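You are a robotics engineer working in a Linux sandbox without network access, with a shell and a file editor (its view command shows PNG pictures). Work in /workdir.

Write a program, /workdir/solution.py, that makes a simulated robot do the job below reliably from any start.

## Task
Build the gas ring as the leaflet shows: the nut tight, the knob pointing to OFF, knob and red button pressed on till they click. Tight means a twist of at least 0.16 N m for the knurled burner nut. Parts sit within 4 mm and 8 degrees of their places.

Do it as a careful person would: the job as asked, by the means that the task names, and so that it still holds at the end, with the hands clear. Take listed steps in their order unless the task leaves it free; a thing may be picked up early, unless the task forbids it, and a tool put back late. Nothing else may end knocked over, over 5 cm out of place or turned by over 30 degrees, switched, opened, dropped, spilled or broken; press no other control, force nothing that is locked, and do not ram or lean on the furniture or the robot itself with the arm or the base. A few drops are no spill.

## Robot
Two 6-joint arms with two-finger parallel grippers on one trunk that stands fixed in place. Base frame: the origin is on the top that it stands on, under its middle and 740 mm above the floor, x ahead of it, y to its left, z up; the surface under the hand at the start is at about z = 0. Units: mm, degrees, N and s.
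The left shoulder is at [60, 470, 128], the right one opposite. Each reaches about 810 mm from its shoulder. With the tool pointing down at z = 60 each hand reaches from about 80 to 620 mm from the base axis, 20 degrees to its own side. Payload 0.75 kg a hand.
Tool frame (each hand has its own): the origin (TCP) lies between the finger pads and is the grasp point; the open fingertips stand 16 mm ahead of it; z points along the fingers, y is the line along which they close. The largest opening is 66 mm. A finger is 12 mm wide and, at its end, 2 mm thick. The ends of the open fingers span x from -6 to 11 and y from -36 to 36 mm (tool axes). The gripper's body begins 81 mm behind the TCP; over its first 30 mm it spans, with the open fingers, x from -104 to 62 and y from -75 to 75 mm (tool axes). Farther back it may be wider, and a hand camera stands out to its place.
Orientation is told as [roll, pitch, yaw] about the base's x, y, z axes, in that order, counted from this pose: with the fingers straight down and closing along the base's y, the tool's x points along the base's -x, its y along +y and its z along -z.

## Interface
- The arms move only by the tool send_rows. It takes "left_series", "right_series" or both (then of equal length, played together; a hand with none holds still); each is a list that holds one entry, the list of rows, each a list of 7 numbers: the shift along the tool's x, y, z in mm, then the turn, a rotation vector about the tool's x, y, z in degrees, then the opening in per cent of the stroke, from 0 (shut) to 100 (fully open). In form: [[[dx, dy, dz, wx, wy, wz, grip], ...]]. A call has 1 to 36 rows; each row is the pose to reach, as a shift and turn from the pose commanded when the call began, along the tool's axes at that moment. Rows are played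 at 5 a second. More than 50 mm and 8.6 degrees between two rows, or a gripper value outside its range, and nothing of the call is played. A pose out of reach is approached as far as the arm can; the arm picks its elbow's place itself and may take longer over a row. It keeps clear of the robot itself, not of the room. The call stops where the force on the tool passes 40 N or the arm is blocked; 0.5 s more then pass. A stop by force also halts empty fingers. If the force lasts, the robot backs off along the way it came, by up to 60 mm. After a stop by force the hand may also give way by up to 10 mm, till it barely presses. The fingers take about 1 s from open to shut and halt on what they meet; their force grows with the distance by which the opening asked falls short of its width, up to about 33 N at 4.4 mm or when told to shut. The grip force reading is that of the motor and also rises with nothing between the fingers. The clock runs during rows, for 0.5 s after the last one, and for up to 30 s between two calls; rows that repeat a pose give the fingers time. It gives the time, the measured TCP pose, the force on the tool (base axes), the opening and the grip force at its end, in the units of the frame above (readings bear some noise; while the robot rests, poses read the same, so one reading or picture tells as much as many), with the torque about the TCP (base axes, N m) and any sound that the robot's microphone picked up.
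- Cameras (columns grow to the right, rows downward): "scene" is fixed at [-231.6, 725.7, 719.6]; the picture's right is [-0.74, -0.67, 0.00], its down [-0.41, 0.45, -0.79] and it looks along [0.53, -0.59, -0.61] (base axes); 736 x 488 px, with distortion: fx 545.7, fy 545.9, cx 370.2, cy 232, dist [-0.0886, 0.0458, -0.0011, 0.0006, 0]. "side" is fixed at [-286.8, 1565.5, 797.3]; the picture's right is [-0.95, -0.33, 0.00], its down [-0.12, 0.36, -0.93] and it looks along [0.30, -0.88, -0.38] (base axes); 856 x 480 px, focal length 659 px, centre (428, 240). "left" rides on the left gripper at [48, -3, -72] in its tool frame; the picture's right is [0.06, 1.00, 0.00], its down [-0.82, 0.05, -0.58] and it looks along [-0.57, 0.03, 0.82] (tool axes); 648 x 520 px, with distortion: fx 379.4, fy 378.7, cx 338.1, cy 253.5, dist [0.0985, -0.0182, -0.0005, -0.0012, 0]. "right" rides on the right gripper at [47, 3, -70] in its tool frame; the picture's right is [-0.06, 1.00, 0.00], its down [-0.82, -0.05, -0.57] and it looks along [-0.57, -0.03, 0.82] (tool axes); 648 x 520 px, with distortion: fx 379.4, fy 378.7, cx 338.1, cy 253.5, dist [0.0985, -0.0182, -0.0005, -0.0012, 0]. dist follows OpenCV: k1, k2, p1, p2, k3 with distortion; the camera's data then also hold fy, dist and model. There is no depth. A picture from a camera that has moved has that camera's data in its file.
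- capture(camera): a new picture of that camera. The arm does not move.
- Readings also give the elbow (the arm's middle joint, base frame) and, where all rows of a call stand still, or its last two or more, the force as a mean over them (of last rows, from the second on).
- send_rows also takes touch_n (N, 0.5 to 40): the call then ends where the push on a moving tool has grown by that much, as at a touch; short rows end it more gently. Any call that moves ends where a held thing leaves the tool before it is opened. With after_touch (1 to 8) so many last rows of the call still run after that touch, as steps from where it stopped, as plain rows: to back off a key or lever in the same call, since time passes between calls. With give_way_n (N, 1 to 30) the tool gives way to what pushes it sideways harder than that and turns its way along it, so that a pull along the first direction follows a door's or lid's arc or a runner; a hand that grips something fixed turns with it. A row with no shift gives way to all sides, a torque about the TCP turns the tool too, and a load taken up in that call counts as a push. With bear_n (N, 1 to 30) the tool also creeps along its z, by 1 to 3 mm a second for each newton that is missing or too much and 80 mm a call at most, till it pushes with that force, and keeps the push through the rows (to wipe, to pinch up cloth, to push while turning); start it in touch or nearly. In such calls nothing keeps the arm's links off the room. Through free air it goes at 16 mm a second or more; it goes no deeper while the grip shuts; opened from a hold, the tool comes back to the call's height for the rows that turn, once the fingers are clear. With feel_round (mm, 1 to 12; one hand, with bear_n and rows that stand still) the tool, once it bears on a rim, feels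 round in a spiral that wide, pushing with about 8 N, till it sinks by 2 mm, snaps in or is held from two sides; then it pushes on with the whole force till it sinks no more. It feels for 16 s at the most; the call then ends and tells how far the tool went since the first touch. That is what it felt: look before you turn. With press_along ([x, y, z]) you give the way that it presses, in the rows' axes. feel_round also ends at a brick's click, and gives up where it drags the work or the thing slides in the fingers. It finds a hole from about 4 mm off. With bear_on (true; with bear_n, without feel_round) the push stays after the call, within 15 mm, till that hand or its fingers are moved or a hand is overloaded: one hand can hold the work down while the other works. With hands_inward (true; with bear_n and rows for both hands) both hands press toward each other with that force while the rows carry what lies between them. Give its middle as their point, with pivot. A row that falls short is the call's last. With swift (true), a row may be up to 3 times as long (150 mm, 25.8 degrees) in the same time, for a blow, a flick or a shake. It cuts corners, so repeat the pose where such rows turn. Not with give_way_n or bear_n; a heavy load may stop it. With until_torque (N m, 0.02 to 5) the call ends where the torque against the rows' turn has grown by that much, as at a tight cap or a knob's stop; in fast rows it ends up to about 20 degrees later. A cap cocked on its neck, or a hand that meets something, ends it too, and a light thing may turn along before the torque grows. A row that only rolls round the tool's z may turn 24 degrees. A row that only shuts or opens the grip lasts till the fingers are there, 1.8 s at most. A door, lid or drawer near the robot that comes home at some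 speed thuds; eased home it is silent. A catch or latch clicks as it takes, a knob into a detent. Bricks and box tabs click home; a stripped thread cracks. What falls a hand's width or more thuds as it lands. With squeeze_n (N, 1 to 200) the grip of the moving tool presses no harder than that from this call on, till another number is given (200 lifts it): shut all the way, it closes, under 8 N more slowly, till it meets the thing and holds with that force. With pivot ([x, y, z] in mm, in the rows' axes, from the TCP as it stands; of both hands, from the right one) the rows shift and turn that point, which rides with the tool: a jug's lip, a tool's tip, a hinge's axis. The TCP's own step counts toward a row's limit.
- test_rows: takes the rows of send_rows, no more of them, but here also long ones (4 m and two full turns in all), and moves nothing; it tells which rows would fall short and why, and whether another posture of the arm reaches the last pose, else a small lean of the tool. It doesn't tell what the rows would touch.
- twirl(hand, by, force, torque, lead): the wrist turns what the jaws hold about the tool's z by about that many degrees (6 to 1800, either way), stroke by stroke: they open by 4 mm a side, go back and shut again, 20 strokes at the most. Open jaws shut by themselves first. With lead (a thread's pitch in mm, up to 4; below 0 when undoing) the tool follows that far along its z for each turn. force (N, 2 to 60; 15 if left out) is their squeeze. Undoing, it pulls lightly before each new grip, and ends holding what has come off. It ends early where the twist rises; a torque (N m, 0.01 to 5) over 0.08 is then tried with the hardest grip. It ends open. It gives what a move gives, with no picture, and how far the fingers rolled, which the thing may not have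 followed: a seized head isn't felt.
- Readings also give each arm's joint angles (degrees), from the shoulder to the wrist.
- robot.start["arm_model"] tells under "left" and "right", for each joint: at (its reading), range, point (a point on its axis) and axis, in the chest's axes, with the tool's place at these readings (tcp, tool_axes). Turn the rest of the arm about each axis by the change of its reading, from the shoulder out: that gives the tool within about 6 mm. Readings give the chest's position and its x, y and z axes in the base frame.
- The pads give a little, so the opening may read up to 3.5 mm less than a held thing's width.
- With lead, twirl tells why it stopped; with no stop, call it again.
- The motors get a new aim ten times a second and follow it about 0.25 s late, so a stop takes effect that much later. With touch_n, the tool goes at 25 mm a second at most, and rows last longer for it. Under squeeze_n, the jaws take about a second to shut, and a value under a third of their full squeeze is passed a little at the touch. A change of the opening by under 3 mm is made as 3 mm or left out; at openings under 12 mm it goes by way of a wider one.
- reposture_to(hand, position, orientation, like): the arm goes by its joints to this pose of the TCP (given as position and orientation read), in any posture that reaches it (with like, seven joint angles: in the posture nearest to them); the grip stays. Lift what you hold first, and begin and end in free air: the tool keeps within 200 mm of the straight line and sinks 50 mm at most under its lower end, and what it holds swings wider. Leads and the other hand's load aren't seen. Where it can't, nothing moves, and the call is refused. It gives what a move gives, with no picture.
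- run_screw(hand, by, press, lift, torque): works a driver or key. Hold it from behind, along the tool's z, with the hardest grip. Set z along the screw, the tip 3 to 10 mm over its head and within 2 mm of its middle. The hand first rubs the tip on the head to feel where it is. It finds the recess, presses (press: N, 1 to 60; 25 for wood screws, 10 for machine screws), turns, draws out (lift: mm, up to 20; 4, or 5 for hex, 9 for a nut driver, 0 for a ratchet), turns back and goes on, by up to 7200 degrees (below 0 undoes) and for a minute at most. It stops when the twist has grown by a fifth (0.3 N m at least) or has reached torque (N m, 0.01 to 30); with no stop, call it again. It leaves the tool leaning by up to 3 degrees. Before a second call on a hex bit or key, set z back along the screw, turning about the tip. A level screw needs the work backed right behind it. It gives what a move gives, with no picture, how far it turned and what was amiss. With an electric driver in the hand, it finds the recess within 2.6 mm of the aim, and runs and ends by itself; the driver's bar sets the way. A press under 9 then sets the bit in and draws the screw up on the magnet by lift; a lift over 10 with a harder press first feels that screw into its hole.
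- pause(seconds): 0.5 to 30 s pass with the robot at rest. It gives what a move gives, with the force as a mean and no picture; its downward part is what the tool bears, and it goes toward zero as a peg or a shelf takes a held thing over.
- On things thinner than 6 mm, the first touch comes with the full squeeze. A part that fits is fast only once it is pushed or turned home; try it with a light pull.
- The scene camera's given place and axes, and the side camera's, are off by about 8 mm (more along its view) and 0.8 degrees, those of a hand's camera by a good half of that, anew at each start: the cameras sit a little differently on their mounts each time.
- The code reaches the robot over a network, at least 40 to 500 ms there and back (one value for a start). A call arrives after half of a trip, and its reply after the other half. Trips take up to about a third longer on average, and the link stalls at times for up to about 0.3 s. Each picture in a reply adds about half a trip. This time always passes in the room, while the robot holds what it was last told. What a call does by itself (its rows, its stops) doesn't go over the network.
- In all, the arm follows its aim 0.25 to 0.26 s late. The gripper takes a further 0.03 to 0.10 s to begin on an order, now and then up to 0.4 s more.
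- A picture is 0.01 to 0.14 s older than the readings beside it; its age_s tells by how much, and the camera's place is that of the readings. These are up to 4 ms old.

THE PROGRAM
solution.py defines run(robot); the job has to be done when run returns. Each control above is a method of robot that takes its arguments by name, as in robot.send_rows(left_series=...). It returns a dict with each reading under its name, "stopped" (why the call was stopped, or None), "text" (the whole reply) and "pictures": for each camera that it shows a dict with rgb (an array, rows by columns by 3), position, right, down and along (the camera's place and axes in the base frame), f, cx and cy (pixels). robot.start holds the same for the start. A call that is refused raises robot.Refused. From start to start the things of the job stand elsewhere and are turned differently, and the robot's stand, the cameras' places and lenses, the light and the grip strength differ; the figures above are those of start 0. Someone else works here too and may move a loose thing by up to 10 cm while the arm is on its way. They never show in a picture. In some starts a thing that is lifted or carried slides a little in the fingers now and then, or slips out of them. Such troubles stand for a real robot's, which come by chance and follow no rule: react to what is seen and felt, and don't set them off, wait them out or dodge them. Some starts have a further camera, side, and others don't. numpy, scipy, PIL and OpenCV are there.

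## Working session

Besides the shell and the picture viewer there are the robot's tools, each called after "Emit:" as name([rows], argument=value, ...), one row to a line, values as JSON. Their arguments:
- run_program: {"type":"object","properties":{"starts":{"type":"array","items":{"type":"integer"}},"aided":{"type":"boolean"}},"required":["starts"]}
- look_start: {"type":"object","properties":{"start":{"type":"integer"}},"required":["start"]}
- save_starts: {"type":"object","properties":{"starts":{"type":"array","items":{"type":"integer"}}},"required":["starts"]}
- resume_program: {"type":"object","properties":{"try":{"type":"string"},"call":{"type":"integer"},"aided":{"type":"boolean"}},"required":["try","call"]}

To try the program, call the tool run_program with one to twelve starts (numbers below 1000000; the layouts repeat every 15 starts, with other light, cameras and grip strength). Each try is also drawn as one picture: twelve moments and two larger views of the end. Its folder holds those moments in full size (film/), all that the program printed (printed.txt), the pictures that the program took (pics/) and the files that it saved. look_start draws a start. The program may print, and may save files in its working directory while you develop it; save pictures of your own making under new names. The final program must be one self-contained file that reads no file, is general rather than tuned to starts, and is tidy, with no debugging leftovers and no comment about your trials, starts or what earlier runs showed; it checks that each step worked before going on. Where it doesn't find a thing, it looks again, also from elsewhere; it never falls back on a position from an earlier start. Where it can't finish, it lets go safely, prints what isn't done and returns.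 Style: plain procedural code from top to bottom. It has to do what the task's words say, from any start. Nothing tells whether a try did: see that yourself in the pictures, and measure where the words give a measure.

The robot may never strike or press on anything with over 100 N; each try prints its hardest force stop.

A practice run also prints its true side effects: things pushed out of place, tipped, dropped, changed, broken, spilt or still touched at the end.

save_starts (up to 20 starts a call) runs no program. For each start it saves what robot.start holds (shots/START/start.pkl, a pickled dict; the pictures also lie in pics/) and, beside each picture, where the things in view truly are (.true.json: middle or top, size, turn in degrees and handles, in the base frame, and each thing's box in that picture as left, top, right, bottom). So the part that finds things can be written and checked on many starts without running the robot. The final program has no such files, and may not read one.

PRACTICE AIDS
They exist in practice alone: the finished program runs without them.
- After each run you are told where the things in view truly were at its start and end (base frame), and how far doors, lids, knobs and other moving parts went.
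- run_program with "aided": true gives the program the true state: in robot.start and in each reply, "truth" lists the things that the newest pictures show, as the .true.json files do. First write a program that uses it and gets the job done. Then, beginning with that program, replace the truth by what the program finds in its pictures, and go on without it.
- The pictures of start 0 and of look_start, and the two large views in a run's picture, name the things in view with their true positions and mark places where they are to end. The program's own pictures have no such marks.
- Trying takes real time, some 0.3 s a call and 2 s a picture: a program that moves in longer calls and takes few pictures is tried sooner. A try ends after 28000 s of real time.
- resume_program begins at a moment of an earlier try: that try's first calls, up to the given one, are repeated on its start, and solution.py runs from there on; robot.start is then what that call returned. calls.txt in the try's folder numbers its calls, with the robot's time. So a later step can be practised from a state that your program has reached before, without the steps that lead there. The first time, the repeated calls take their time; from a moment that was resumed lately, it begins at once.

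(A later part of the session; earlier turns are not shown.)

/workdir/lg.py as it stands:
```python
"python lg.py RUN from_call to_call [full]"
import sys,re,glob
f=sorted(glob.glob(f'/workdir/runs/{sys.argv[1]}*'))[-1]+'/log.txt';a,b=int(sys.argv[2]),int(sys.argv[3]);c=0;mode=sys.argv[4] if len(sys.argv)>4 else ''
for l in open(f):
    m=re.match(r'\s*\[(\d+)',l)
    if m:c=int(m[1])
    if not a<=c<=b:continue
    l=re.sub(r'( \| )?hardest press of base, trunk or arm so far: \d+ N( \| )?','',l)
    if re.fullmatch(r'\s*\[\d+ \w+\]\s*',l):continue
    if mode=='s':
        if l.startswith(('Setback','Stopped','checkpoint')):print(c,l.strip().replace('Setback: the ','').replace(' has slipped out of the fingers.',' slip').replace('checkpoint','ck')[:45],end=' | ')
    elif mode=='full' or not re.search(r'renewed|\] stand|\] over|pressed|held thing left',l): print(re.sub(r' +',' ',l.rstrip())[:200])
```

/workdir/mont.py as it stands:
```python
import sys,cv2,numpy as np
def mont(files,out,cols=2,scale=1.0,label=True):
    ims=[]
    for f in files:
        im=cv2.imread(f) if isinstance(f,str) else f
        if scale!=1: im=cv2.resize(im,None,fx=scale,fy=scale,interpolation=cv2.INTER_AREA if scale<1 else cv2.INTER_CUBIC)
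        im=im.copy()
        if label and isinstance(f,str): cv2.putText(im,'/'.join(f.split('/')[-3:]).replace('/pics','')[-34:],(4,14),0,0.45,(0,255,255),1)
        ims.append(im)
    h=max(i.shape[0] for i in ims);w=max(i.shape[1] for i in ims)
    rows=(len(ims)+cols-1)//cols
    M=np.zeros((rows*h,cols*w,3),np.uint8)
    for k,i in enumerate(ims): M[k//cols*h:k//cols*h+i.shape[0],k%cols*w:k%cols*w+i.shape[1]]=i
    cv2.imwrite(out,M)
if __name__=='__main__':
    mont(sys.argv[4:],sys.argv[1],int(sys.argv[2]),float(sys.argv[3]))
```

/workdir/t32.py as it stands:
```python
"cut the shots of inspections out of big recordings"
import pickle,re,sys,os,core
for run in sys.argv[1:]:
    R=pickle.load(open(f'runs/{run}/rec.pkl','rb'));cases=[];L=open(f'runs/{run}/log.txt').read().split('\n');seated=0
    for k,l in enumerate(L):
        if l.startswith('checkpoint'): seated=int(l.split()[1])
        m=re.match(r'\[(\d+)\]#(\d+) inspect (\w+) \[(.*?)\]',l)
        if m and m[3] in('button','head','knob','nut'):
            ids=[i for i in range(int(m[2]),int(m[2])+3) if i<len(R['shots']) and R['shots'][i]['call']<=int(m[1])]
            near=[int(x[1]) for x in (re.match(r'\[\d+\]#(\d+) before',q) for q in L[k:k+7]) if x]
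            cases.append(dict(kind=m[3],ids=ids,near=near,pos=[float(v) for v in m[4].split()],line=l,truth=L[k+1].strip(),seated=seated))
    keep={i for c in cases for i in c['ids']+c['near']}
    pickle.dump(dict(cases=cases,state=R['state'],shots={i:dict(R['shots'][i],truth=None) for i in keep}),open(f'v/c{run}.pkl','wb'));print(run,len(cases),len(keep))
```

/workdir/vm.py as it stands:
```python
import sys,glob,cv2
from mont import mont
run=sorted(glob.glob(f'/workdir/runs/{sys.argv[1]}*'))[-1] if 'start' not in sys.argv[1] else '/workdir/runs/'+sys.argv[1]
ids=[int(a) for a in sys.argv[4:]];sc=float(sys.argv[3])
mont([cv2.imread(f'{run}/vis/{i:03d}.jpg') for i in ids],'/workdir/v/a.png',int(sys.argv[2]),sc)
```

Emit:
run_program(starts=[60,61,62,63,64,65,66,67,68,69,70,71], aided=true)

```text
start 60: the program ran to its end; ended at 1585 s after 1000 calls; force stops 0; side effects: none; picture: runs/039_start60/film.png
truly, at the start (base frame, mm): gas ring stand middle [305.0, 4.0, 48.0], turned -91.0 degrees; steel drip ring middle [342.0, 285.0, 21.0], turned -90.0 degrees; burner cross middle [267.0, -185.0, 18.0], turned 178.0 degrees; burner head middle [184.0, -319.0, 25.0], turned 142.0 degrees; burner head middle [207.0, -422.0, 17.0], turned -15.0 degrees; burner head middle [126.0, -330.0, 17.0], turned 145.0 degrees; burner head middle [454.0, -409.0, 17.0], turned -158.0 degrees; pan support middle [388.0, -160.0, 28.0], turned 0.0 degrees; pan support middle [388.0, -218.0, 29.0], turned 0.0 degrees; pan support middle [388.0, -276.0, 29.0], turned 0.0 degrees; pan support middle [388.0, -334.0, 29.0], turned 0.0 degrees; knurled burner nut middle [180.0, 240.0, 16.0], turned 83.0 degrees; gas knob middle [44.0, 308.0, 13.0],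 turned -43.0 degrees; igniter button middle [189.0, 282.0, 18.0], turned -90.0 degrees; green parts board middle [307.0, 20.0, 14.0], turned -90.0 degrees
truly, at the end (base frame, mm): gas ring stand middle [305.0, 6.0, 48.0], turned -90.0 degrees; steel drip ring middle [330.0, 5.0, 70.0], turned -3.0 degrees; burner cross middle [333.0, 5.0, 54.0], turned 92.0 degrees; burner head middle [295.0, 4.0, 69.0], turned -36.0 degrees; burner head middle [331.0, 43.0, 69.0], turned -48.0 degrees; burner head middle [334.0, -33.0, 69.0], turned 167.0 degrees; burner head middle [370.0, 7.0, 69.0], turned 147.0 degrees; pan support middle [270.0, 69.0, 86.0], turned 135.0 degrees; pan support middle [396.0, -58.0, 86.0], turned -45.0 degrees; pan support middle [396.0, 68.0, 86.0], turned 45.0 degrees; pan support middle [269.0, -57.0, 86.0], turned -135.0 degrees; knurled burner nut middle [333.0, 5.0, 72.0], turned 173.0 degrees; gas knob middle [191.0, 6.0, 58.0], turned -91.0 degrees; igniter button middle [190.0, -47.0, 55.0], turned 91.0 degrees
The gas ring is built.
cpu 219 calls 1000 shots 227

start 61: the program ran to its end; ended at 1782 s after 1030 calls; force stops 7, the hardest at 46 N; side effects: none; picture: runs/039_start61/film.png
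truly, at the start (base frame, mm): gas ring stand middle [318.0, 31.0, 48.0], turned -87.0 degrees; steel drip ring middle [342.0, 285.0, 21.0], turned -90.0 degrees; burner cross middle [232.0, -175.0, 18.0], turned -90.0 degrees; burner head middle [158.0, -303.0, 25.0], turned -57.0 degrees; burner head middle [308.0, -341.0, 25.0], turned -84.0 degrees; burner head middle [231.0, -401.0, 17.0], turned 16.0 degrees; burner head middle [515.0, -264.0, 17.0], turned -90.0 degrees; pan support middle [388.0, -160.0, 28.0], turned 0.0 degrees; pan support middle [388.0, -218.0, 29.0], turned 0.0 degrees; pan support middle [388.0, -276.0, 29.0], turned 0.0 degrees; pan support middle [388.0, -334.0, 29.0], turned 0.0 degrees; knurled burner nut middle [159.0, 226.0, 16.0], turned 7.0 degrees; gas knob middle [274.0, 459.0, 13.0], turned -147.0 degrees; igniter button middle [215.0, 239.0, 18.0], turned -66.0 degrees; green parts board middle [307.0, 20.0, 14.0], turned -90.0 degrees; gas ring leaflet middle [581.0, 36.0, 133.0], turned -91.0 degrees
truly, at the end (base frame, mm): gas ring stand middle [317.0, 31.0, 48.0], turned -87.0 degrees; steel drip ring middle [345.0, 32.0, 70.0], turned -7.0 degrees; burner cross middle [345.0, 33.0, 54.0], turned -85.0 degrees; burner head middle [342.0, 71.0, 69.0], turned -132.0 degrees; burner head middle [348.0, -4.0, 69.0], turned -168.0 degrees; burner head middle [383.0, 36.0, 69.0], turned -90.0 degrees; burner head middle [307.0, 29.0, 69.0], turned -7.0 degrees; pan support middle [278.0, 92.0, 86.0], turned 138.0 degrees; pan support middle [206.0, -202.0, 16.0], turned 0.0 degrees; pan support middle [404.0, 100.0, 86.0], turned 48.0 degrees; pan support middle [285.0, -34.0, 86.0], turned -132.0 degrees; knurled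 burner nut middle [345.0, 33.0, 72.0], turned 35.0 degrees; gas knob middle [274.0, 459.0, 13.0], turned -147.0 degrees; igniter button middle [215.0, 239.0, 18.0], turned -66.0 degrees
drip ring is not where it was. | support cannot be passed to the left hand. | fingers have not closed on the support. | support cannot be passed to the left hand. | fingers have not closed on the support. | support cannot be passed to the left hand. | fingers have not closed on the support. | support cannot be passed to the left hand. | fingers have not closed on the support. | Stopped: the support could not be fitted. | Not done: support, knob, button.
cpu 158 calls 1030 shots 219

start 62: the program ran to its end; ended at 1640 s after 863 calls; force stops 0; side effects: none; picture: runs/039_start62/film.png
truly, at the start (base frame, mm): gas ring stand middle [302.0, 20.0, 48.0], turned -90.0 degrees; steel drip ring middle [342.0, 285.0, 21.0], turned -90.0 degrees; burner cross middle [177.0, -168.0, 18.0], turned 68.0 degrees; burner head middle [191.0, -400.0, 17.0], turned -58.0 degrees; burner head middle [262.0, -275.0, 25.0], turned -90.0 degrees; burner head middle [147.0, -286.0, 17.0], turned -8.0 degrees; burner head middle [446.0, -403.0, 17.0], turned -122.0 degrees; pan support middle [388.0, -160.0, 28.0], turned 0.0 degrees; pan support middle [388.0, -218.0, 29.0], turned 0.0 degrees; pan support middle [388.0, -276.0, 29.0], turned 0.0 degrees; pan support middle [388.0, -334.0, 29.0], turned 0.0 degrees; knurled burner nut middle [172.0, 189.0, 16.0], turned 87.0 degrees; gas knob middle [81.0, 304.0, 13.0], turned -20.0 degrees; igniter button middle [189.0, 282.0, 18.0], turned -90.0 degrees; green parts board middle [307.0, 20.0, 14.0], turned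 -90.0 degrees; gas ring leaflet middle [577.0, 26.0, 133.0], turned -91.0 degrees
truly, at the end (base frame, mm): gas ring stand middle [302.0, 20.0, 48.0], turned -90.0 degrees; steel drip ring middle [330.0, 21.0, 70.0], turned -10.0 degrees; burner cross middle [329.0, 21.0, 54.0], turned 180.0 degrees; burner head middle [330.0, 59.0, 69.0], turned 160.0 degrees; burner head middle [329.0, -17.0, 69.0], turned -4.0 degrees; burner head middle [291.0, 21.0, 69.0], turned 158.0 degrees; burner head middle [367.0, 21.0, 69.0], turned 2.0 degrees; pan support middle [266.0, -43.0, 86.0], turned -135.0 degrees; pan support middle [392.0, -43.0, 86.0], turned -45.0 degrees; pan support middle [392.0, 83.0, 86.0], turned 45.0 degrees; pan support middle [266.0, 83.0, 86.0], turned 135.0 degrees; knurled burner nut middle [329.0, 20.0, 72.0], turned 90.0 degrees; gas knob middle [187.0, 20.0, 58.0], turned -90.0 degrees; igniter button middle [187.0, -33.0, 55.0], turned -116.0 degrees
The gas ring is built.
cpu 169 calls 863 shots 205

start 63: the program ran to its end; ended at 1455 s after 822 calls; force stops 0; side effects: none; picture: runs/039_start63/film.png
truly, at the start (base frame, mm): gas ring stand middle [302.0, 20.0, 48.0], turned -90.0 degrees; steel drip ring middle [309.0, 362.0, 21.0], turned -93.0 degrees; burner cross middle [243.0, -192.0, 18.0], turned 114.0 degrees; burner head middle [242.0, -300.0, 25.0], turned 0.0 degrees; burner head middle [196.0, -422.0, 17.0], turned 41.0 degrees; burner head middle [111.0, -298.0, 17.0], turned 42.0 degrees; burner head middle [295.0, -416.0, 17.0], turned 126.0 degrees; pan support middle [388.0, -160.0, 28.0], turned 0.0 degrees; pan support middle [388.0, -218.0, 29.0], turned 0.0 degrees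; pan support middle [388.0, -276.0, 29.0], turned 0.0 degrees; pan support middle [388.0, -334.0, 29.0], turned 0.0 degrees; knurled burner nut middle [228.0, 198.0, 16.0], turned 85.0 degrees; gas knob middle [47.0, 295.0, 13.0], turned -145.0 degrees; igniter button middle [146.0, 171.0, 10.0], turned -58.0 degrees; green parts board middle [307.0, 20.0, 14.0], turned -90.0 degrees; gas ring leaflet middle [580.0, 20.0, 133.0], turned -90.0 degrees
truly, at the end (base frame, mm): gas ring stand middle [302.0, 20.0, 48.0], turned -90.0 degrees; steel drip ring middle [329.0, 20.0, 70.0], turned -20.0 degrees; burner cross middle [329.0, 20.0, 54.0], turned -179.0 degrees; burner head middle [330.0, -17.0, 69.0], turned 74.0 degrees; burner head middle [367.0, 22.0, 69.0], turned -111.0 degrees; burner head middle [291.0, 20.0, 69.0], turned 165.0 degrees; burner head middle [328.0, 59.0, 69.0], turned 110.0 degrees; pan support middle [393.0, -43.0, 86.0], turned -45.0 degrees; pan support middle [266.0, 83.0, 86.0], turned 135.0 degrees; pan support middle [392.0, 84.0, 86.0], turned 45.0 degrees; pan support middle [266.0, -44.0, 86.0], turned -135.0 degrees; knurled burner nut middle [329.0, 20.0, 72.0], turned 166.0 degrees; gas knob middle [187.0, 20.0, 58.0], turned -89.0 degrees; igniter button middle [187.0, -34.0, 55.0], turned 113.0 degrees
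The gas ring is built.
cpu 154 calls 822 shots 201

start 64: the program ran to its end; ended at 1676 s after 1127 calls; force stops 0; side effects: none; picture: runs/039_start64/film.png
truly, at the start (base frame, mm): gas ring stand middle [301.0, 20.0, 48.0], turned -90.0 degrees; steel drip ring middle [341.0, 375.0, 21.0], turned -90.0 degrees; burner cross middle [232.0, -175.0, 18.0], turned -90.0 degrees; burner head middle [115.0, -328.0, 17.0], turned 111.0 degrees; burner head middle [288.0, -424.0, 17.0], turned -97.0 degrees; burner head middle [164.0, -270.0, 25.0], turned -98.0 degrees; burner head middle [298.0, -290.0, 25.0], turned 14.0 degrees; pan support middle [388.0, -160.0, 28.0], turned 0.0 degrees; pan support middle [388.0, -218.0, 29.0], turned 0.0 degrees; pan support middle [388.0, -276.0, 29.0], turned 0.0 degrees; pan support middle [388.0, -334.0, 29.0], turned 0.0 degrees; knurled burner nut middle [163.0, 280.0, 16.0], turned -84.0 degrees; gas knob middle [11.0, 305.0, 13.0], turned -125.0 degrees; igniter button middle [165.0, 170.0, 18.0], turned -35.0 degrees; green parts board middle [307.0, 20.0, 14.0], turned -90.0 degrees
truly, at the end (base frame, mm): gas ring stand middle [302.0, 20.0, 48.0], turned -90.0 degrees; steel drip ring middle [328.0, 20.0, 70.0], turned -10.0 degrees; burner cross middle [329.0, 20.0, 54.0], turned 0.0 degrees; burner head middle [329.0, -18.0, 69.0], turned 122.0 degrees; burner head middle [368.0, 19.0, 69.0], turned 55.0 degrees; burner head middle [289.0, 23.0, 75.0], turned -121.0 degrees; burner head middle [330.0, 58.0, 69.0], turned 15.0 degrees; pan support middle [392.0, 84.0, 86.0], turned 45.0 degrees; pan support middle [393.0, -43.0, 86.0], turned -45.0 degrees; pan support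 middle [266.0, 84.0, 86.0], turned 135.0 degrees; pan support middle [266.0, -43.0, 86.0], turned -135.0 degrees; knurled burner nut middle [329.0, 20.0, 72.0], turned 68.0 degrees; gas knob middle [187.0, 20.0, 58.0], turned -91.0 degrees; igniter button middle [187.0, -33.0, 55.0], turned 70.0 degrees
nut slip | head slip | fingers have not closed on the head. | The gas ring is built.
cpu 206 calls 1127 shots 255

start 65: the program ran to its end; ended at 1813 s after 978 calls; force stops 0; side effects: none; picture: runs/039_start65/film.png
truly, at the start (base frame, mm): gas ring stand middle [302.0, 20.0, 48.0], turned -90.0 degrees; steel drip ring middle [342.0, 285.0, 21.0], turned -90.0 degrees; burner cross middle [348.0, -425.0, 14.0], turned 166.0 degrees; burner head middle [238.0, -262.0, 25.0], turned 124.0 degrees; burner head middle [134.0, -157.0, 15.0], turned 91.0 degrees; burner head middle [115.0, -323.0, 17.0], turned 147.0 degrees; burner head middle [236.0, -190.0, 25.0], turned -94.0 degrees; pan support middle [388.0, -160.0, 28.0], turned 0.0 degrees; pan support middle [388.0, -218.0, 29.0], turned 0.0 degrees; pan support middle [388.0, -276.0, 29.0], turned 0.0 degrees; pan support middle [388.0, -334.0, 29.0], turned 0.0 degrees; knurled burner nut middle [197.0, 268.0, 16.0], turned 151.0 degrees; gas knob middle [206.0, 458.0, 13.0], turned -159.0 degrees; igniter button middle [299.0, 151.0, 18.0], turned 103.0 degrees; green parts board middle [307.0, 20.0, 14.0], turned -90.0 degrees; gas ring leaflet middle [570.0, -8.0, 133.0], turned -90.0 degrees
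truly, at the end (base frame, mm): gas ring stand middle [302.0, 20.0, 48.0], turned -90.0 degrees; steel drip ring middle [327.0, 20.0, 70.0], turned -1.0 degrees; burner cross middle [330.0, 20.0, 54.0], turned -87.0 degrees; burner head middle [327.0, 59.0, 69.0], turned 96.0 degrees; burner head middle [367.0, 22.0, 69.0], turned 141.0 degrees; burner head middle [331.0, -18.0, 69.0], turned 5.0 degrees; burner head middle [292.0, 18.0, 69.0], turned -36.0 degrees; pan support middle [393.0, -42.0, 86.0], turned -45.0 degrees; pan support middle [266.0, -43.0, 86.0], turned -135.0 degrees; pan support middle [392.0, 84.0, 86.0], turned 45.0 degrees; pan support middle [267.0, 84.0, 86.0], turned 135.0 degrees; knurled burner nut middle [329.0, 20.0, 72.0], turned -27.0 degrees; gas knob middle [187.0, 20.0, 58.0], turned -89.0 degrees; igniter button middle [187.0, -33.0, 55.0], turned 114.0 degrees
knob cannot be passed to the right hand. | The gas ring is built.
cpu 171 calls 978 shots 218

start 66: the program ran to its end; ended at 1848 s after 1051 calls; force stops 0; side effects: none; picture: runs/039_start66/film.png
truly, at the start (base frame, mm): gas ring stand middle [302.0, 20.0, 48.0], turned -90.0 degrees; steel drip ring middle [342.0, 285.0, 21.0], turned -90.0 degrees; burner cross middle [232.0, -175.0, 18.0], turned -90.0 degrees; burner head middle [91.0, -258.0, 17.0], turned 32.0 degrees; burner head middle [286.0, -280.0, 25.0], turned -159.0 degrees; burner head middle [181.0, -432.0, 15.0], turned -92.0 degrees; burner head middle [319.0, -401.0, 17.0], turned 33.0 degrees; pan support middle [388.0, -160.0, 28.0], turned 0.0 degrees; pan support middle [388.0, -218.0, 29.0], turned 0.0 degrees; pan support middle [388.0, -276.0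, 29.0], turned 0.0 degrees; pan support middle [388.0, -334.0, 29.0], turned 0.0 degrees; knurled burner nut middle [151.0, 249.0, 13.0], turned -50.0 degrees; gas knob middle [174.0, 326.0, 21.0], turned -145.0 degrees; igniter button middle [97.0, 147.0, 10.0], turned -150.0 degrees
truly, at the end (base frame, mm): gas ring stand middle [302.0, 20.0, 48.0], turned -90.0 degrees; steel drip ring middle [330.0, 20.0, 70.0], turned 42.0 degrees; burner cross middle [329.0, 20.0, 54.0], turned -88.0 degrees; burner head middle [327.0, 58.0, 69.0], turned -158.0 degrees; burner head middle [291.0, 19.0, 69.0], turned 91.0 degrees; burner head middle [331.0, -18.0, 69.0], turned -15.0 degrees; burner head middle [367.0, 22.0, 69.0], turned -21.0 degrees; pan support middle [393.0, -43.0, 86.0], turned -45.0 degrees; pan support middle [266.0, -43.0, 86.0], turned -135.0 degrees; pan support middle [393.0, 83.0, 86.0], turned 45.0 degrees; pan support middle [266.0, 84.0, 86.0], turned 135.0 degrees; knurled burner nut middle [329.0, 20.0, 72.0], turned 136.0 degrees; gas knob middle [187.0, 20.0, 58.0], turned -90.0 degrees; igniter button middle [187.0, -33.0, 55.0], turned -31.0 degrees
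head is not where it was. | head cannot be passed to the left hand. | The gas ring is built.
cpu 206 calls 1051 shots 241

start 67: the program ran to its end; ended at 1458 s after 948 calls; force stops 0; side effects: none; picture: runs/039_start67/film.png
truly, at the start (base frame, mm): gas ring stand middle [304.0, 41.0, 48.0], turned -96.0 degrees; steel drip ring middle [342.0, 285.0, 21.0], turned -90.0 degrees; burner cross middle [161.0, -174.0, 18.0], turned -100.0 degrees; burner head middle [147.0, -280.0, 17.0], turned -30.0 degrees; burner head middle [468.0, -319.0, 17.0], turned -83.0 degrees; burner head middle [163.0, -333.0, 25.0], turned -96.0 degrees; burner head middle [327.0, -436.0, 17.0], turned -137.0 degrees; pan support middle [388.0, -160.0, 28.0], turned 0.0 degrees; pan support middle [388.0, -218.0, 29.0], turned 0.0 degrees; pan support middle [388.0, -276.0, 29.0], turned 0.0 degrees; pan support middle [388.0, -334.0, 29.0], turned 0.0 degrees; knurled burner nut middle [179.0, 203.0, 16.0], turned 157.0 degrees; gas knob middle [-4.0, 312.0, 13.0], turned 31.0 degrees; igniter button middle [136.0, 249.0, 9.0], turned 89.0 degrees; green parts board middle [307.0, 20.0, 14.0], turned -90.0 degrees
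truly, at the end (base frame, mm): gas ring stand middle [304.0, 41.0, 48.0], turned -96.0 degrees; steel drip ring middle [332.0, 37.0, 70.0], turned -6.0 degrees; burner cross middle [331.0, 38.0, 54.0], turned -4.0 degrees; burner head middle [329.0, 0.0, 69.0], turned -108.0 degrees; burner head middle [370.0, 36.0, 69.0], turned 157.0 degrees; burner head middle [293.0, 40.0, 69.0], turned 52.0 degrees; burner head middle [334.0, 75.0, 69.0], turned -54.0 degrees; pan support middle [401.0, 93.0, 86.0], turned 39.0 degrees; pan support middle [276.0, 108.0, 86.0], turned 129.0 degrees; pan support middle [261.0, -18.0, 86.0], turned -141.0 degrees; pan support middle [387.0, -32.0, 86.0], turned -51.0 degrees; knurled burner nut middle [331.0, 38.0, 72.0], turned -78.0 degrees; gas knob middle [190.0, 54.0, 58.0], turned -97.0 degrees; igniter button middle [184.0, 1.0, 55.0], turned 114.0 degrees
The gas ring is built.
cpu 162 calls 948 shots 216

start 68: the program ran to its end; ended at 1426 s after 900 calls; force stops 0; side effects: none; picture: runs/039_start68/film.png
truly, at the start (base frame, mm): gas ring stand middle [301.0, 20.0, 48.0], turned -90.0 degrees; steel drip ring middle [342.0, 285.0, 21.0], turned -90.0 degrees; burner cross middle [161.0, -197.0, 18.0], turned 48.0 degrees; burner head middle [127.0, -313.0, 17.0], turned -40.0 degrees; burner head middle [291.0, -379.0, 25.0], turned 51.0 degrees; burner head middle [203.0, -360.0, 25.0], turned 160.0 degrees; burner head middle [285.0, -212.0, 25.0], turned -151.0 degrees; pan support middle [388.0, -160.0, 28.0], turned 0.0 degrees; pan support middle [388.0, -218.0, 29.0], turned 0.0 degrees; pan support middle [388.0, -276.0, 29.0], turned 0.0 degrees; pan support middle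 [388.0, -334.0, 29.0], turned 0.0 degrees; knurled burner nut middle [148.0, 237.0, 13.0], turned 95.0 degrees; gas knob middle [147.0, 295.0, 18.0], turned -126.0 degrees; igniter button middle [197.0, 266.0, 18.0], turned -120.0 degrees; green parts board middle [307.0, 20.0, 14.0], turned -90.0 degrees; gas ring leaflet middle [574.0, 51.0, 133.0], turned -89.0 degrees
truly, at the end (base frame, mm): gas ring stand middle [302.0, 20.0, 48.0], turned -90.0 degrees; steel drip ring middle [329.0, 20.0, 70.0], turned 16.0 degrees; burner cross middle [329.0, 20.0, 54.0], turned -1.0 degrees; burner head middle [330.0, 59.0, 69.0], turned 112.0 degrees; burner head middle [292.0, 21.0, 69.0], turned -53.0 degrees; burner head middle [329.0, -17.0, 69.0], turned 11.0 degrees; burner head middle [367.0, 20.0, 69.0], turned 130.0 degrees; pan support middle [266.0, -43.0, 86.0], turned -135.0 degrees; pan support middle [392.0, -43.0, 86.0], turned -45.0 degrees; pan support middle [266.0, 84.0, 86.0], turned 135.0 degrees; pan support middle [392.0, 84.0, 86.0], turned 45.0 degrees; knurled burner nut middle [329.0, 20.0, 72.0], turned -165.0 degrees; gas knob middle [187.0, 20.0, 58.0], turned -89.0 degrees; igniter button middle [187.0, -33.0, 55.0], turned -51.0 degrees
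The gas ring is built.
cpu 189 calls 900 shots 223

start 69: the program ran to its end; ended at 1493 s after 907 calls; force stops 0; side effects: none; picture: runs/039_start69/film.png
truly, at the start (base frame, mm): gas ring stand middle [302.0, 20.0, 48.0], turned -90.0 degrees; steel drip ring middle [342.0, 285.0, 21.0], turned -90.0 degrees; burner cross middle [232.0, -175.0, 18.0], turned -90.0 degrees; burner head middle [93.0, -345.0, 17.0], turned 146.0 degrees; burner head middle [147.0, -245.0, 17.0], turned -23.0 degrees; burner head middle [244.0, -259.0, 25.0], turned 172.0 degrees; burner head middle [458.0, -399.0, 17.0], turned -160.0 degrees; pan support middle [388.0, -160.0, 28.0], turned 0.0 degrees; pan support middle [388.0, -218.0, 29.0], turned 0.0 degrees; pan support middle [388.0, -276.0, 29.0], turned 0.0 degrees; pan support middle [388.0, -334.0, 29.0], turned 0.0 degrees; knurled burner nut middle [184.0, 179.0, 16.0], turned -166.0 degrees; gas knob middle [185.0, 389.0, 21.0], turned 96.0 degrees; igniter button middle [189.0, 282.0, 18.0], turned -90.0 degrees; green parts board middle [307.0, 20.0, 14.0], turned -90.0 degrees; gas ring leaflet middle [580.0, 20.0, 133.0], turned -90.0 degrees
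truly, at the end (base frame, mm): gas ring stand middle [302.0, 20.0, 48.0], turned -90.0 degrees; steel drip ring middle [330.0, 20.0, 70.0], turned -101.0 degrees; burner cross middle [329.0, 20.0, 54.0], turned -177.0 degrees; burner head middle [332.0, -17.0, 69.0], turned -2.0 degrees; burner head middle [292.0, 19.0, 69.0], turned 130.0 degrees; burner head middle [327.0, 58.0, 69.0], turned 113.0 degrees; burner head middle [367.0, 23.0, 69.0], turned 40.0 degrees; pan support middle [266.0, -43.0, 86.0], turned -135.0 degrees; pan support middle [393.0, -43.0, 86.0], turned -45.0 degrees; pan support middle [266.0, 83.0, 86.0], turned 135.0 degrees; pan support middle [393.0, 83.0, 86.0], turned 45.0 degrees; knurled burner nut middle [329.0, 20.0, 72.0], turned 1.0 degrees; gas knob middle [187.0, 20.0, 58.0], turned -91.0 degrees; igniter button middle [187.0, -33.0, 55.0], turned -103.0 degrees
The gas ring is built.
cpu 167 calls 907 shots 223

start 70: the program ran to its end; ended at 2055 s after 1194 calls; force stops 0; side effects: none; picture: runs/039_start70/film.png
truly, at the start (base frame, mm): gas ring stand middle [290.0, 46.0, 48.0], turned -95.0 degrees; steel drip ring middle [342.0, 285.0, 21.0], turned -90.0 degrees; burner cross middle [149.0, -166.0, 17.0], turned 14.0 degrees; burner head middle [228.0, -369.0, 25.0], turned -1.0 degrees; burner head middle [303.0, -418.0, 17.0], turned -18.0 degrees; burner head middle [177.0, -372.0, 25.0], turned 13.0 degrees; burner head middle [456.0, -422.0, 17.0], turned -2.0 degrees; pan support middle [388.0, -160.0, 28.0], turned 0.0 degrees; pan support middle [388.0, -218.0, 29.0], turned 0.0 degrees; pan support middle [388.0, -276.0, 29.0], turned 0.0 degrees; pan support middle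 [388.0, -334.0, 29.0], turned 0.0 degrees; knurled burner nut middle [189.0, 210.0, 16.0], turned -90.0 degrees; gas knob middle [190.0, 450.0, 13.0], turned 163.0 degrees; green parts board middle [307.0, 20.0, 14.0], turned -90.0 degrees; gas ring leaflet middle [580.0, 105.0, 133.0], turned -90.0 degrees
truly, at the end (base frame, mm): gas ring stand middle [290.0, 47.0, 48.0], turned -95.0 degrees; steel drip ring middle [318.0, 47.0, 70.0], turned -14.0 degrees; burner cross middle [317.0, 45.0, 54.0], turned -98.0 degrees; burner head middle [280.0, 50.0, 69.0], turned -85.0 degrees; burner head middle [323.0, 82.0, 69.0], turned -83.0 degrees; burner head middle [312.0, 7.0, 69.0], turned -102.0 degrees; burner head middle [354.0, 40.0, 69.0], turned -58.0 degrees; pan support middle [259.0, 112.0, 86.0], turned 130.0 degrees; pan support middle [250.0, -14.0, 86.0], turned -140.0 degrees; pan support middle [385.0, 103.0, 86.0], turned 40.0 degrees; pan support middle [375.0, -23.0, 86.0], turned -50.0 degrees; knurled burner nut middle [317.0, 45.0, 72.0], turned -161.0 degrees; gas knob middle [176.0, 56.0, 58.0], turned -96.0 degrees; igniter button middle [171.0, 3.0, 55.0], turned -119.0 degrees
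head slip | support does not go in. | support cannot be passed to the left hand. | The gas ring is built.
cpu 226 calls 1194 shots 291

start 71: the program ran to its end; ended at 1798 s after 1036 calls; force stops 0; side effects: none; picture: runs/039_start71/film.png
truly, at the start (base frame, mm): gas ring stand middle [301.0, 20.0, 48.0], turned -90.0 degrees; steel drip ring middle [342.0, 285.0, 21.0], turned -90.0 degrees; burner cross middle [272.0, -194.0, 18.0], turned 90.0 degrees; burner head middle [243.0, -368.0, 25.0], turned -71.0 degrees; burner head middle [176.0, -155.0, 25.0], turned -30.0 degrees; burner head middle [110.0, -307.0, 17.0], turned -100.0 degrees; burner head middle [372.0, -419.0, 17.0], turned -158.0 degrees; pan support middle [388.0, -160.0, 28.0], turned 0.0 degrees; pan support middle [388.0, -218.0, 29.0], turned 0.0 degrees; pan support middle [388.0, -276.0, 29.0], turned 0.0 degrees; pan support middle [388.0, -334.0, 29.0], turned 0.0 degrees; knurled burner nut middle [172.0, 201.0, 16.0], turned 162.0 degrees; gas knob middle [91.0, 302.0, 13.0], turned 141.0 degrees; igniter button middle [185.0, 151.0, 18.0], turned -172.0 degrees
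truly, at the end (base frame, mm): gas ring stand middle [300.0, 20.0, 48.0], turned -90.0 degrees; steel drip ring middle [328.0, 20.0, 70.0], turned -113.0 degrees; burner cross middle [327.0, 20.0, 54.0], turned 93.0 degrees; burner head middle [289.0, 17.0, 69.0], turned 120.0 degrees; burner head middle [366.0, 22.0, 69.0], turned 178.0 degrees; burner head middle [325.0, 57.0, 69.0], turned 160.0 degrees; burner head middle [330.0, -18.0, 69.0], turned 114.0 degrees; pan support middle [264.0, -43.0, 86.0], turned -135.0 degrees; pan support middle [390.0, -44.0, 86.0], turned -45.0 degrees; pan support middle [391.0, 83.0, 86.0], turned 45.0 degrees; pan support middle [265.0, 83.0, 86.0], turned 135.0 degrees; knurled burner nut middle [327.0, 20.0, 72.0], turned -22.0 degrees; gas knob middle [185.0, 20.0, 58.0], turned -90.0 degrees; igniter button middle [185.0, -33.0, 55.0], turned 51.0 degrees
support does not go in. | support cannot be passed to the left hand. | The gas ring is built.
cpu 201 calls 1036 shots 245
```

```bash
cd /workdir; for s in 61 64 65 66 70 71; do echo; echo $s; python lg.py 039_start$s 0 9999 s; done; echo; python lg.py 039_start64 0 9999 | grep -n "review\|ends" | cut -c1-150
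```

```text
61
87 ck 0 call 87 | 103 drip ring is not where it was. | 158 ck 1 call 158 | 203 ck 2 call 203 | 348 ck 3 call 348 | 392 ck 4 call 392 | 443 ck 5 call 443 | 518 ck 6 call 518 | 562 ck 7 call 562 | 612 ck 8 call 612 | 690 ck 9 call 690 | 741 ck 10 call 741 | 762 support cannot be passed to the left hand. | 801 fingers have not closed on the support. | 835 support cannot be passed to the left hand. | 873 fingers have not closed on the support. | 912 support cannot be passed to the left hand. | 952 fingers have not closed on the support. | 987 support cannot be passed to the left hand. | 1025 fingers have not closed on the support. | 1025 Stopped: the support could not be fitted. | 
64
88 ck 0 call 88 | 135 ck 1 call 135 | 183 ck 2 call 183 | 206 nut slip | 408 ck 3 call 408 | 457 ck 4 call 457 | 514 ck 5 call 514 | 538 head slip | 652 fingers have not closed on the head. | 719 ck 6 call 719 | 773 ck 7 call 773 | 824 ck 8 call 824 | 872 ck 9 call 872 | 918 ck 10 call 918 | 962 ck 11 call 962 | 1030 ck 12 call 1035 | 1103 ck 13 call 1108 | 
65
87 ck 0 call 87 | 132 ck 1 call 132 | 176 ck 2 call 176 | 322 ck 3 call 322 | 403 ck 4 call 403 | 455 ck 5 call 455 | 507 ck 6 call 507 | 567 ck 7 call 567 | 619 ck 8 call 619 | 673 ck 9 call 673 | 718 ck 10 call 718 | 767 ck 11 call 767 | 807 knob cannot be passed to the right hand. | 878 ck 12 call 883 | 954 ck 13 call 959 | 
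66
86 ck 0 call 86 | 131 ck 1 call 131 | 178 ck 2 call 178 | 325 ck 3 call 325 | 375 ck 4 call 375 | 392 head is not where it was. | 505 ck 5 call 505 | 551 ck 6 call 551 | 576 head cannot be passed to the left hand. | 664 ck 7 call 664 | 711 ck 8 call 711 | 776 ck 9 call 776 | 824 ck 10 call 824 | 866 ck 11 call 866 | 929 ck 12 call 934 | 1008 ck 13 call 1013 | 
70
87 ck 0 call 87 | 135 ck 1 call 135 | 187 ck 2 call 187 | 329 ck 3 call 329 | 378 ck 4 call 378 | 401 head slip | 508 ck 5 call 508 | 555 ck 6 call 555 | 602 ck 7 call 602 | 702 support does not go in. | 716 support cannot be passed to the left hand. | 790 ck 8 call 790 | 876 ck 9 call 876 | 924 ck 10 call 924 | 968 ck 11 call 968 | 1035 ck 12 call 1040 | 1104 ck 13 call 1109 | 1182 ck 12 call 1182 | 1191 ck 13 call 1191 | 
71
86 ck 0 call 86 | 130 ck 1 call 130 | 177 ck 2 call 177 | 324 ck 3 call 324 | 372 ck 4 call 372 | 421 ck 5 call 421 | 470 ck 6 call 470 | 519 ck 7 call 519 | 610 support does not go in. | 624 support cannot be passed to the left hand. | 742 ck 8 call 742 | 791 ck 9 call 791 | 841 ck 10 call 841 | 882 ck 11 call 882 | 956 ck 12 call 961 | 1013 ck 13 call 1013 | 
291:[1044] ends [[0.1 0.05 0.12] [0.46 0.17 0.26]]
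313:[1124] review head 0.63 [-0.53 0.33 -0.49 -0.19 0.09 0.22]
314:[1124] review button 0.93 [ 0.2 -1. -2.6 -0. -0.8 0. ]
315:[1124] review head 0.78 [-0.02 0.26 -0.34 -0.01 0.17 0.24]
316:[1124] review head 0.81 [ 0.42 0.47 -0.55 0.01 -0.36 -0.7 ]
317:[1124] review support 0.84 [-0.15 -0.71 -0.55 -0.06 -0.4 0.22]
318:[1124] review support 0.88 [ 0.4 1.1 -0.8 1. -1.2 -0.2]
319:[1124] review support 0.87 [-0.7 -0.7 -1.6 0.1 0.6 -0.3]
320:[1124] review head 0.82 [-0.08 0.49 -0.34 0.02 -0.03 -0.2 ]
321:[1124] review support 0.84 [ 0.5 -1.3 -0.1 0.5 -0.3 0. ]
322:[1124] review knob 0.83 [ 0.1 0.2 -2.7 -0.1 -0.2 0.3]
```

```bash
cd /workdir && python lg.py 039_start64 514 775 | cut -c1-230
```

```text
[514] sight [115, 116] [ 0.4 0.5 -0.2 -1. 1. -0.3] [ 0.32 -0.68 -0.07] [-0.08 -0.29 -0.35 -0.02 0.01 0.11] [0.87 0.9 0.94 0.86] [100 60 362 154] miss [ 0.9 0.9 0.7 1. -1.1 -0. ]
 truth 330 58 69 yaw 15.0 tilt 0 | mine [329.7 57.1 69.9] -89.8 1.7
checkpoint 5 call 514
[525]#117 inspect head [ 162.5 -272. 8.6] 0.62 0.88 0.87
 truth 164 -270 25 yaw -99.0 tilt 0 | mine [ 163.2 -270.9 25.6] 1.2 0.6
[525] plan 20 right 0.57 9.38
[529]#119 before grip [ 0.23 -0.02 0.49 0.08 0.03 -0.06] 0.96 0.83
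[532]#120 before grip [ 0.13 0.11 0.29 0.16 0. -0.29] 0.92 0.85
[536] grip 29.00 [-1.2 0.5 0.1 0.3 -0.1 -0.3]
Setback: the head has slipped out of the fingers.
[571] askew [0.31 0.31 0.3 0.3 0.3 0.29 0.29 0.29 0.28 0.28 0.28 0.28 0.27 0.27 0.27 0.26] 0.29 -0.00
[571] usual or askew None None
[571]#125 not found head [ 162. -272.2 74.5]
[571]#126 not found head [ 162. -272.2 74.5]
[571]#127 not found head [ 162. -272.2 74.5]
[596] askew [0.52 0.51 0.51 0.51 0.5 0.49 0.48 0.46 0.4 0.39 0.39 0.36 0.31 0.3 0.3 0.29] 0.33 0.18
[596] usual or askew None None
[596]#133 not found head [ 475.5 -196. 22.9]
[596]#134 not found head [ 475.5 -196. 22.9]
[596]#135 not found head [ 475.5 -196. 22.9]
[638]#146 inspect head [ 113. -359.1 -4.3] 1.86 0.73 0.62
 truth 120 -356 14 yaw 132.0 tilt 62 | mine [ 114.7 -358.3 12.7] -4.4 1.9
[641] plan 20 right 4.09 20.57
[645]#148 before grip [-0.3 0.9 -1.3 -0. -0. -0.2] 0.50 0.54
[648]#149 before grip [ 0. 0.1 -1.1 0. 0.1 -0. ] 0.49 0.51
[652] grip 36.10 [ 0.29 -0.73 -0.8 0.06 -0.17 0.54]
Setback: the fingers have not closed on the head.
[675]#152 inspect head [ 111. -357.9 -4.3] 2.50 0.68 0.62
 truth 118 -356 14 yaw 134.0 tilt 62 | mine [ 112.9 -357.1 12.7] -4.0 2.5
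[678] plan 20 right 4.82 11.23
[682]#154 before grip [ 0.2 -0.3 -1.3 -0.4 0.4 -0.6] 0.70 0.56
[685]#155 before grip [-0.38 -0.03 -0.59 -0.07 0.24 -0.02] 0.66 0.58
[689] grip 31.50 [-0.95 -0.62 -0.93 -0.08 0.24 0.18]
[699] sight [156, 157] [-4.2 -0.6 9.1 -0. -3.8 -0.1] [ 0.04 -0.22 -0.23] [-0.34 0.14 -0.4 0.01 0.01 0.17] [0.59 0.46 0.89 0.73] [188 94 167 184] miss [-5. -0.5 17.9 -1.7 4.7 0.1]
 truth 286 23 91 yaw -124.0 tilt 74 | mine [287.6 19. 86.8] 180.0 4.7
[702] sight [158, 159] [-0.09 -0.6 -0.39 0.05 0.75 -0.05] [-0.03 -0.59 -0.39] [-0.21 -0.16 -0.58 -0.02 -0.01 0.16] [0.59 0.32 0.88 0.83] [188 100 189 182] miss [-0.1 0.4 25.2 0.3 -0.6 0. ]
 truth 288 23 98 yaw -121.0 tilt 73 | mine [290.6 19.2 94. ] -179.9 1.0
[709] mouth [-0. 0.2 6.3 0. 0.2 0.1] F [-0.4 1.2 1.2] w 30.40
[710] down [ 1.4 0.2 3.7 -0. -0.4 -0.1] F [-1.8 -3.1 10.3] w 30.40
[711] borne [ 1.4 0.1 3.7 -0. -0.4 0. ] F [-1.3 -0.9 6.7] w 30.40
[713] sight [160, 161] [ 0.3 -0.4 0.7 0.5 -2.7 0.3] [-0.06 -0.63 -0.16] [ 0.04 -0.22 -0.2 -0. 0.01 -0.03] [0.65 0.52 0.84 0.5 ] [187 61 160 142] miss [ 0.3 0.5 2.9 0.5 2.2 -0. ]
 truth 290 23 76 yaw -121.0 tilt 73 | mine [292. 19. 72.] 179.9 1.9
[719] sight [162, 163] [ 1.5 0.5 -2.7 -1.8 -1.5 -0.7] [ 0.11 -0.66 0.05] [ 0.12 0.12 0.01 -0. 0.01 -0.09] [0.47 0.59 0.87 0.62] [ 93 80 165 136] miss [ 0.3 -1.3 3. -2. 1.5 0. ]
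 truth 289 23 75 yaw -120.0 tilt 72 | mine [291.8 18.1 72.4] -179.9 2.4
checkpoint 6 call 719
[731]#164 inspect head [ 114. -327.8 0.8] 4.75 0.78 0.87
 truth 115 -325 17 yaw 108.0 tilt 0 | mine [ 114. -326. 17.7] -3.8 4.8
[732] plan 20 right 0.50 4.75
[735]#166 before grip [-0.3 0.5 0.5 0.6 1.2 0.4] 0.93 0.88
[738]#167 before grip [-0.4 0.1 -0.1 0.8 0.9 -1.1] 0.85 0.87
[741] grip 29.50 [-0. -0.67 -0.1 0.04 -0.08 -0.37]
[755] sight [168, 169] [ 0.2 0.1 -0.2 -0.8 -3.8 -0.1] [-0.03 0.04 0.28] [-0.22 0.01 -0.57 0. 0. -0.19] [0.86 0.76 0.77 0.52] [162 79 184 65] miss [-0. 0.7 30.1 2.5 1.6 0. ]
 truth 330 -18 98 yaw 122.0 tilt 2 | mine [329.3 -19.3 99.2] 89.7 2.7
[758] sight [170, 171] [-0.02 0.09 -0.07 -0.94 0.09 -0.01] [0.03 0.09 0.16] [-0.24 0.31 -0.35 -0.02 -0. -0.04] [0.91 0.91 0.79 0.55] [162 78 129 64] miss [ 0.1 -1.7 20.7 -0.3 0.7 -0. ]
 truth 329 -20 88 yaw 122.0 tilt 3 | mine [328.8 -20.6 90. ] 89.6 0.5
[764] mouth [ 0.1 -0.2 3.4 -0.1 -0.2 0.1] F [0.9 1.9 0.7] w 29.50
[765] down [ 0.2 0.1 1. 0.2 -0.3 0.1] F [ 0.7 1.1 13.9] w 29.30
[767] sight [172, 173] [ 0.1 0.1 -0.1 -0.6 -1.5 0. ] [-0.2 0.11 0.11] [-0.15 -0.15 -0.92 -0.02 -0.01 0.08] [0.96 0.96 0.68 0.48] [162 26 94 44] miss [ 0.5 0.8 1.7 1.7 -0.6 0. ]
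 truth 329 -18 69 yaw 122.0 tilt 1 | mine [328.7 -18.9 70.4] 89.8 1.8
[773] sight [174, 175] [-0.25 -0.65 -0.5 -0.63 0.09 -0.25] [ 0.09 -0.26 0.08] [ 0.31 -0.05 -0.25 0.03 0.02 -0. ] [0.94 0.94 0.71 0.51] [130 51 198 47] miss [ 0.14 0.3 0.75 -0.12 0.62 -0. ]
 truth 329 -18 69 yaw 122.0 tilt 0 | mine [329.1 -18.9 70.2] 90.0 0.3
checkpoint 7 call 773
```

```bash
cd /workdir && export OMP_NUM_THREADS=1 && python t32.py 039_start64 039_start66 039_start70 039_start61 && python vm.py 039_start64 3 0.75 146 147 152 153 156 162
```

```text
039_start64 10 41
039_start66 9 37
039_start70 12 43
039_start61 5 20
```

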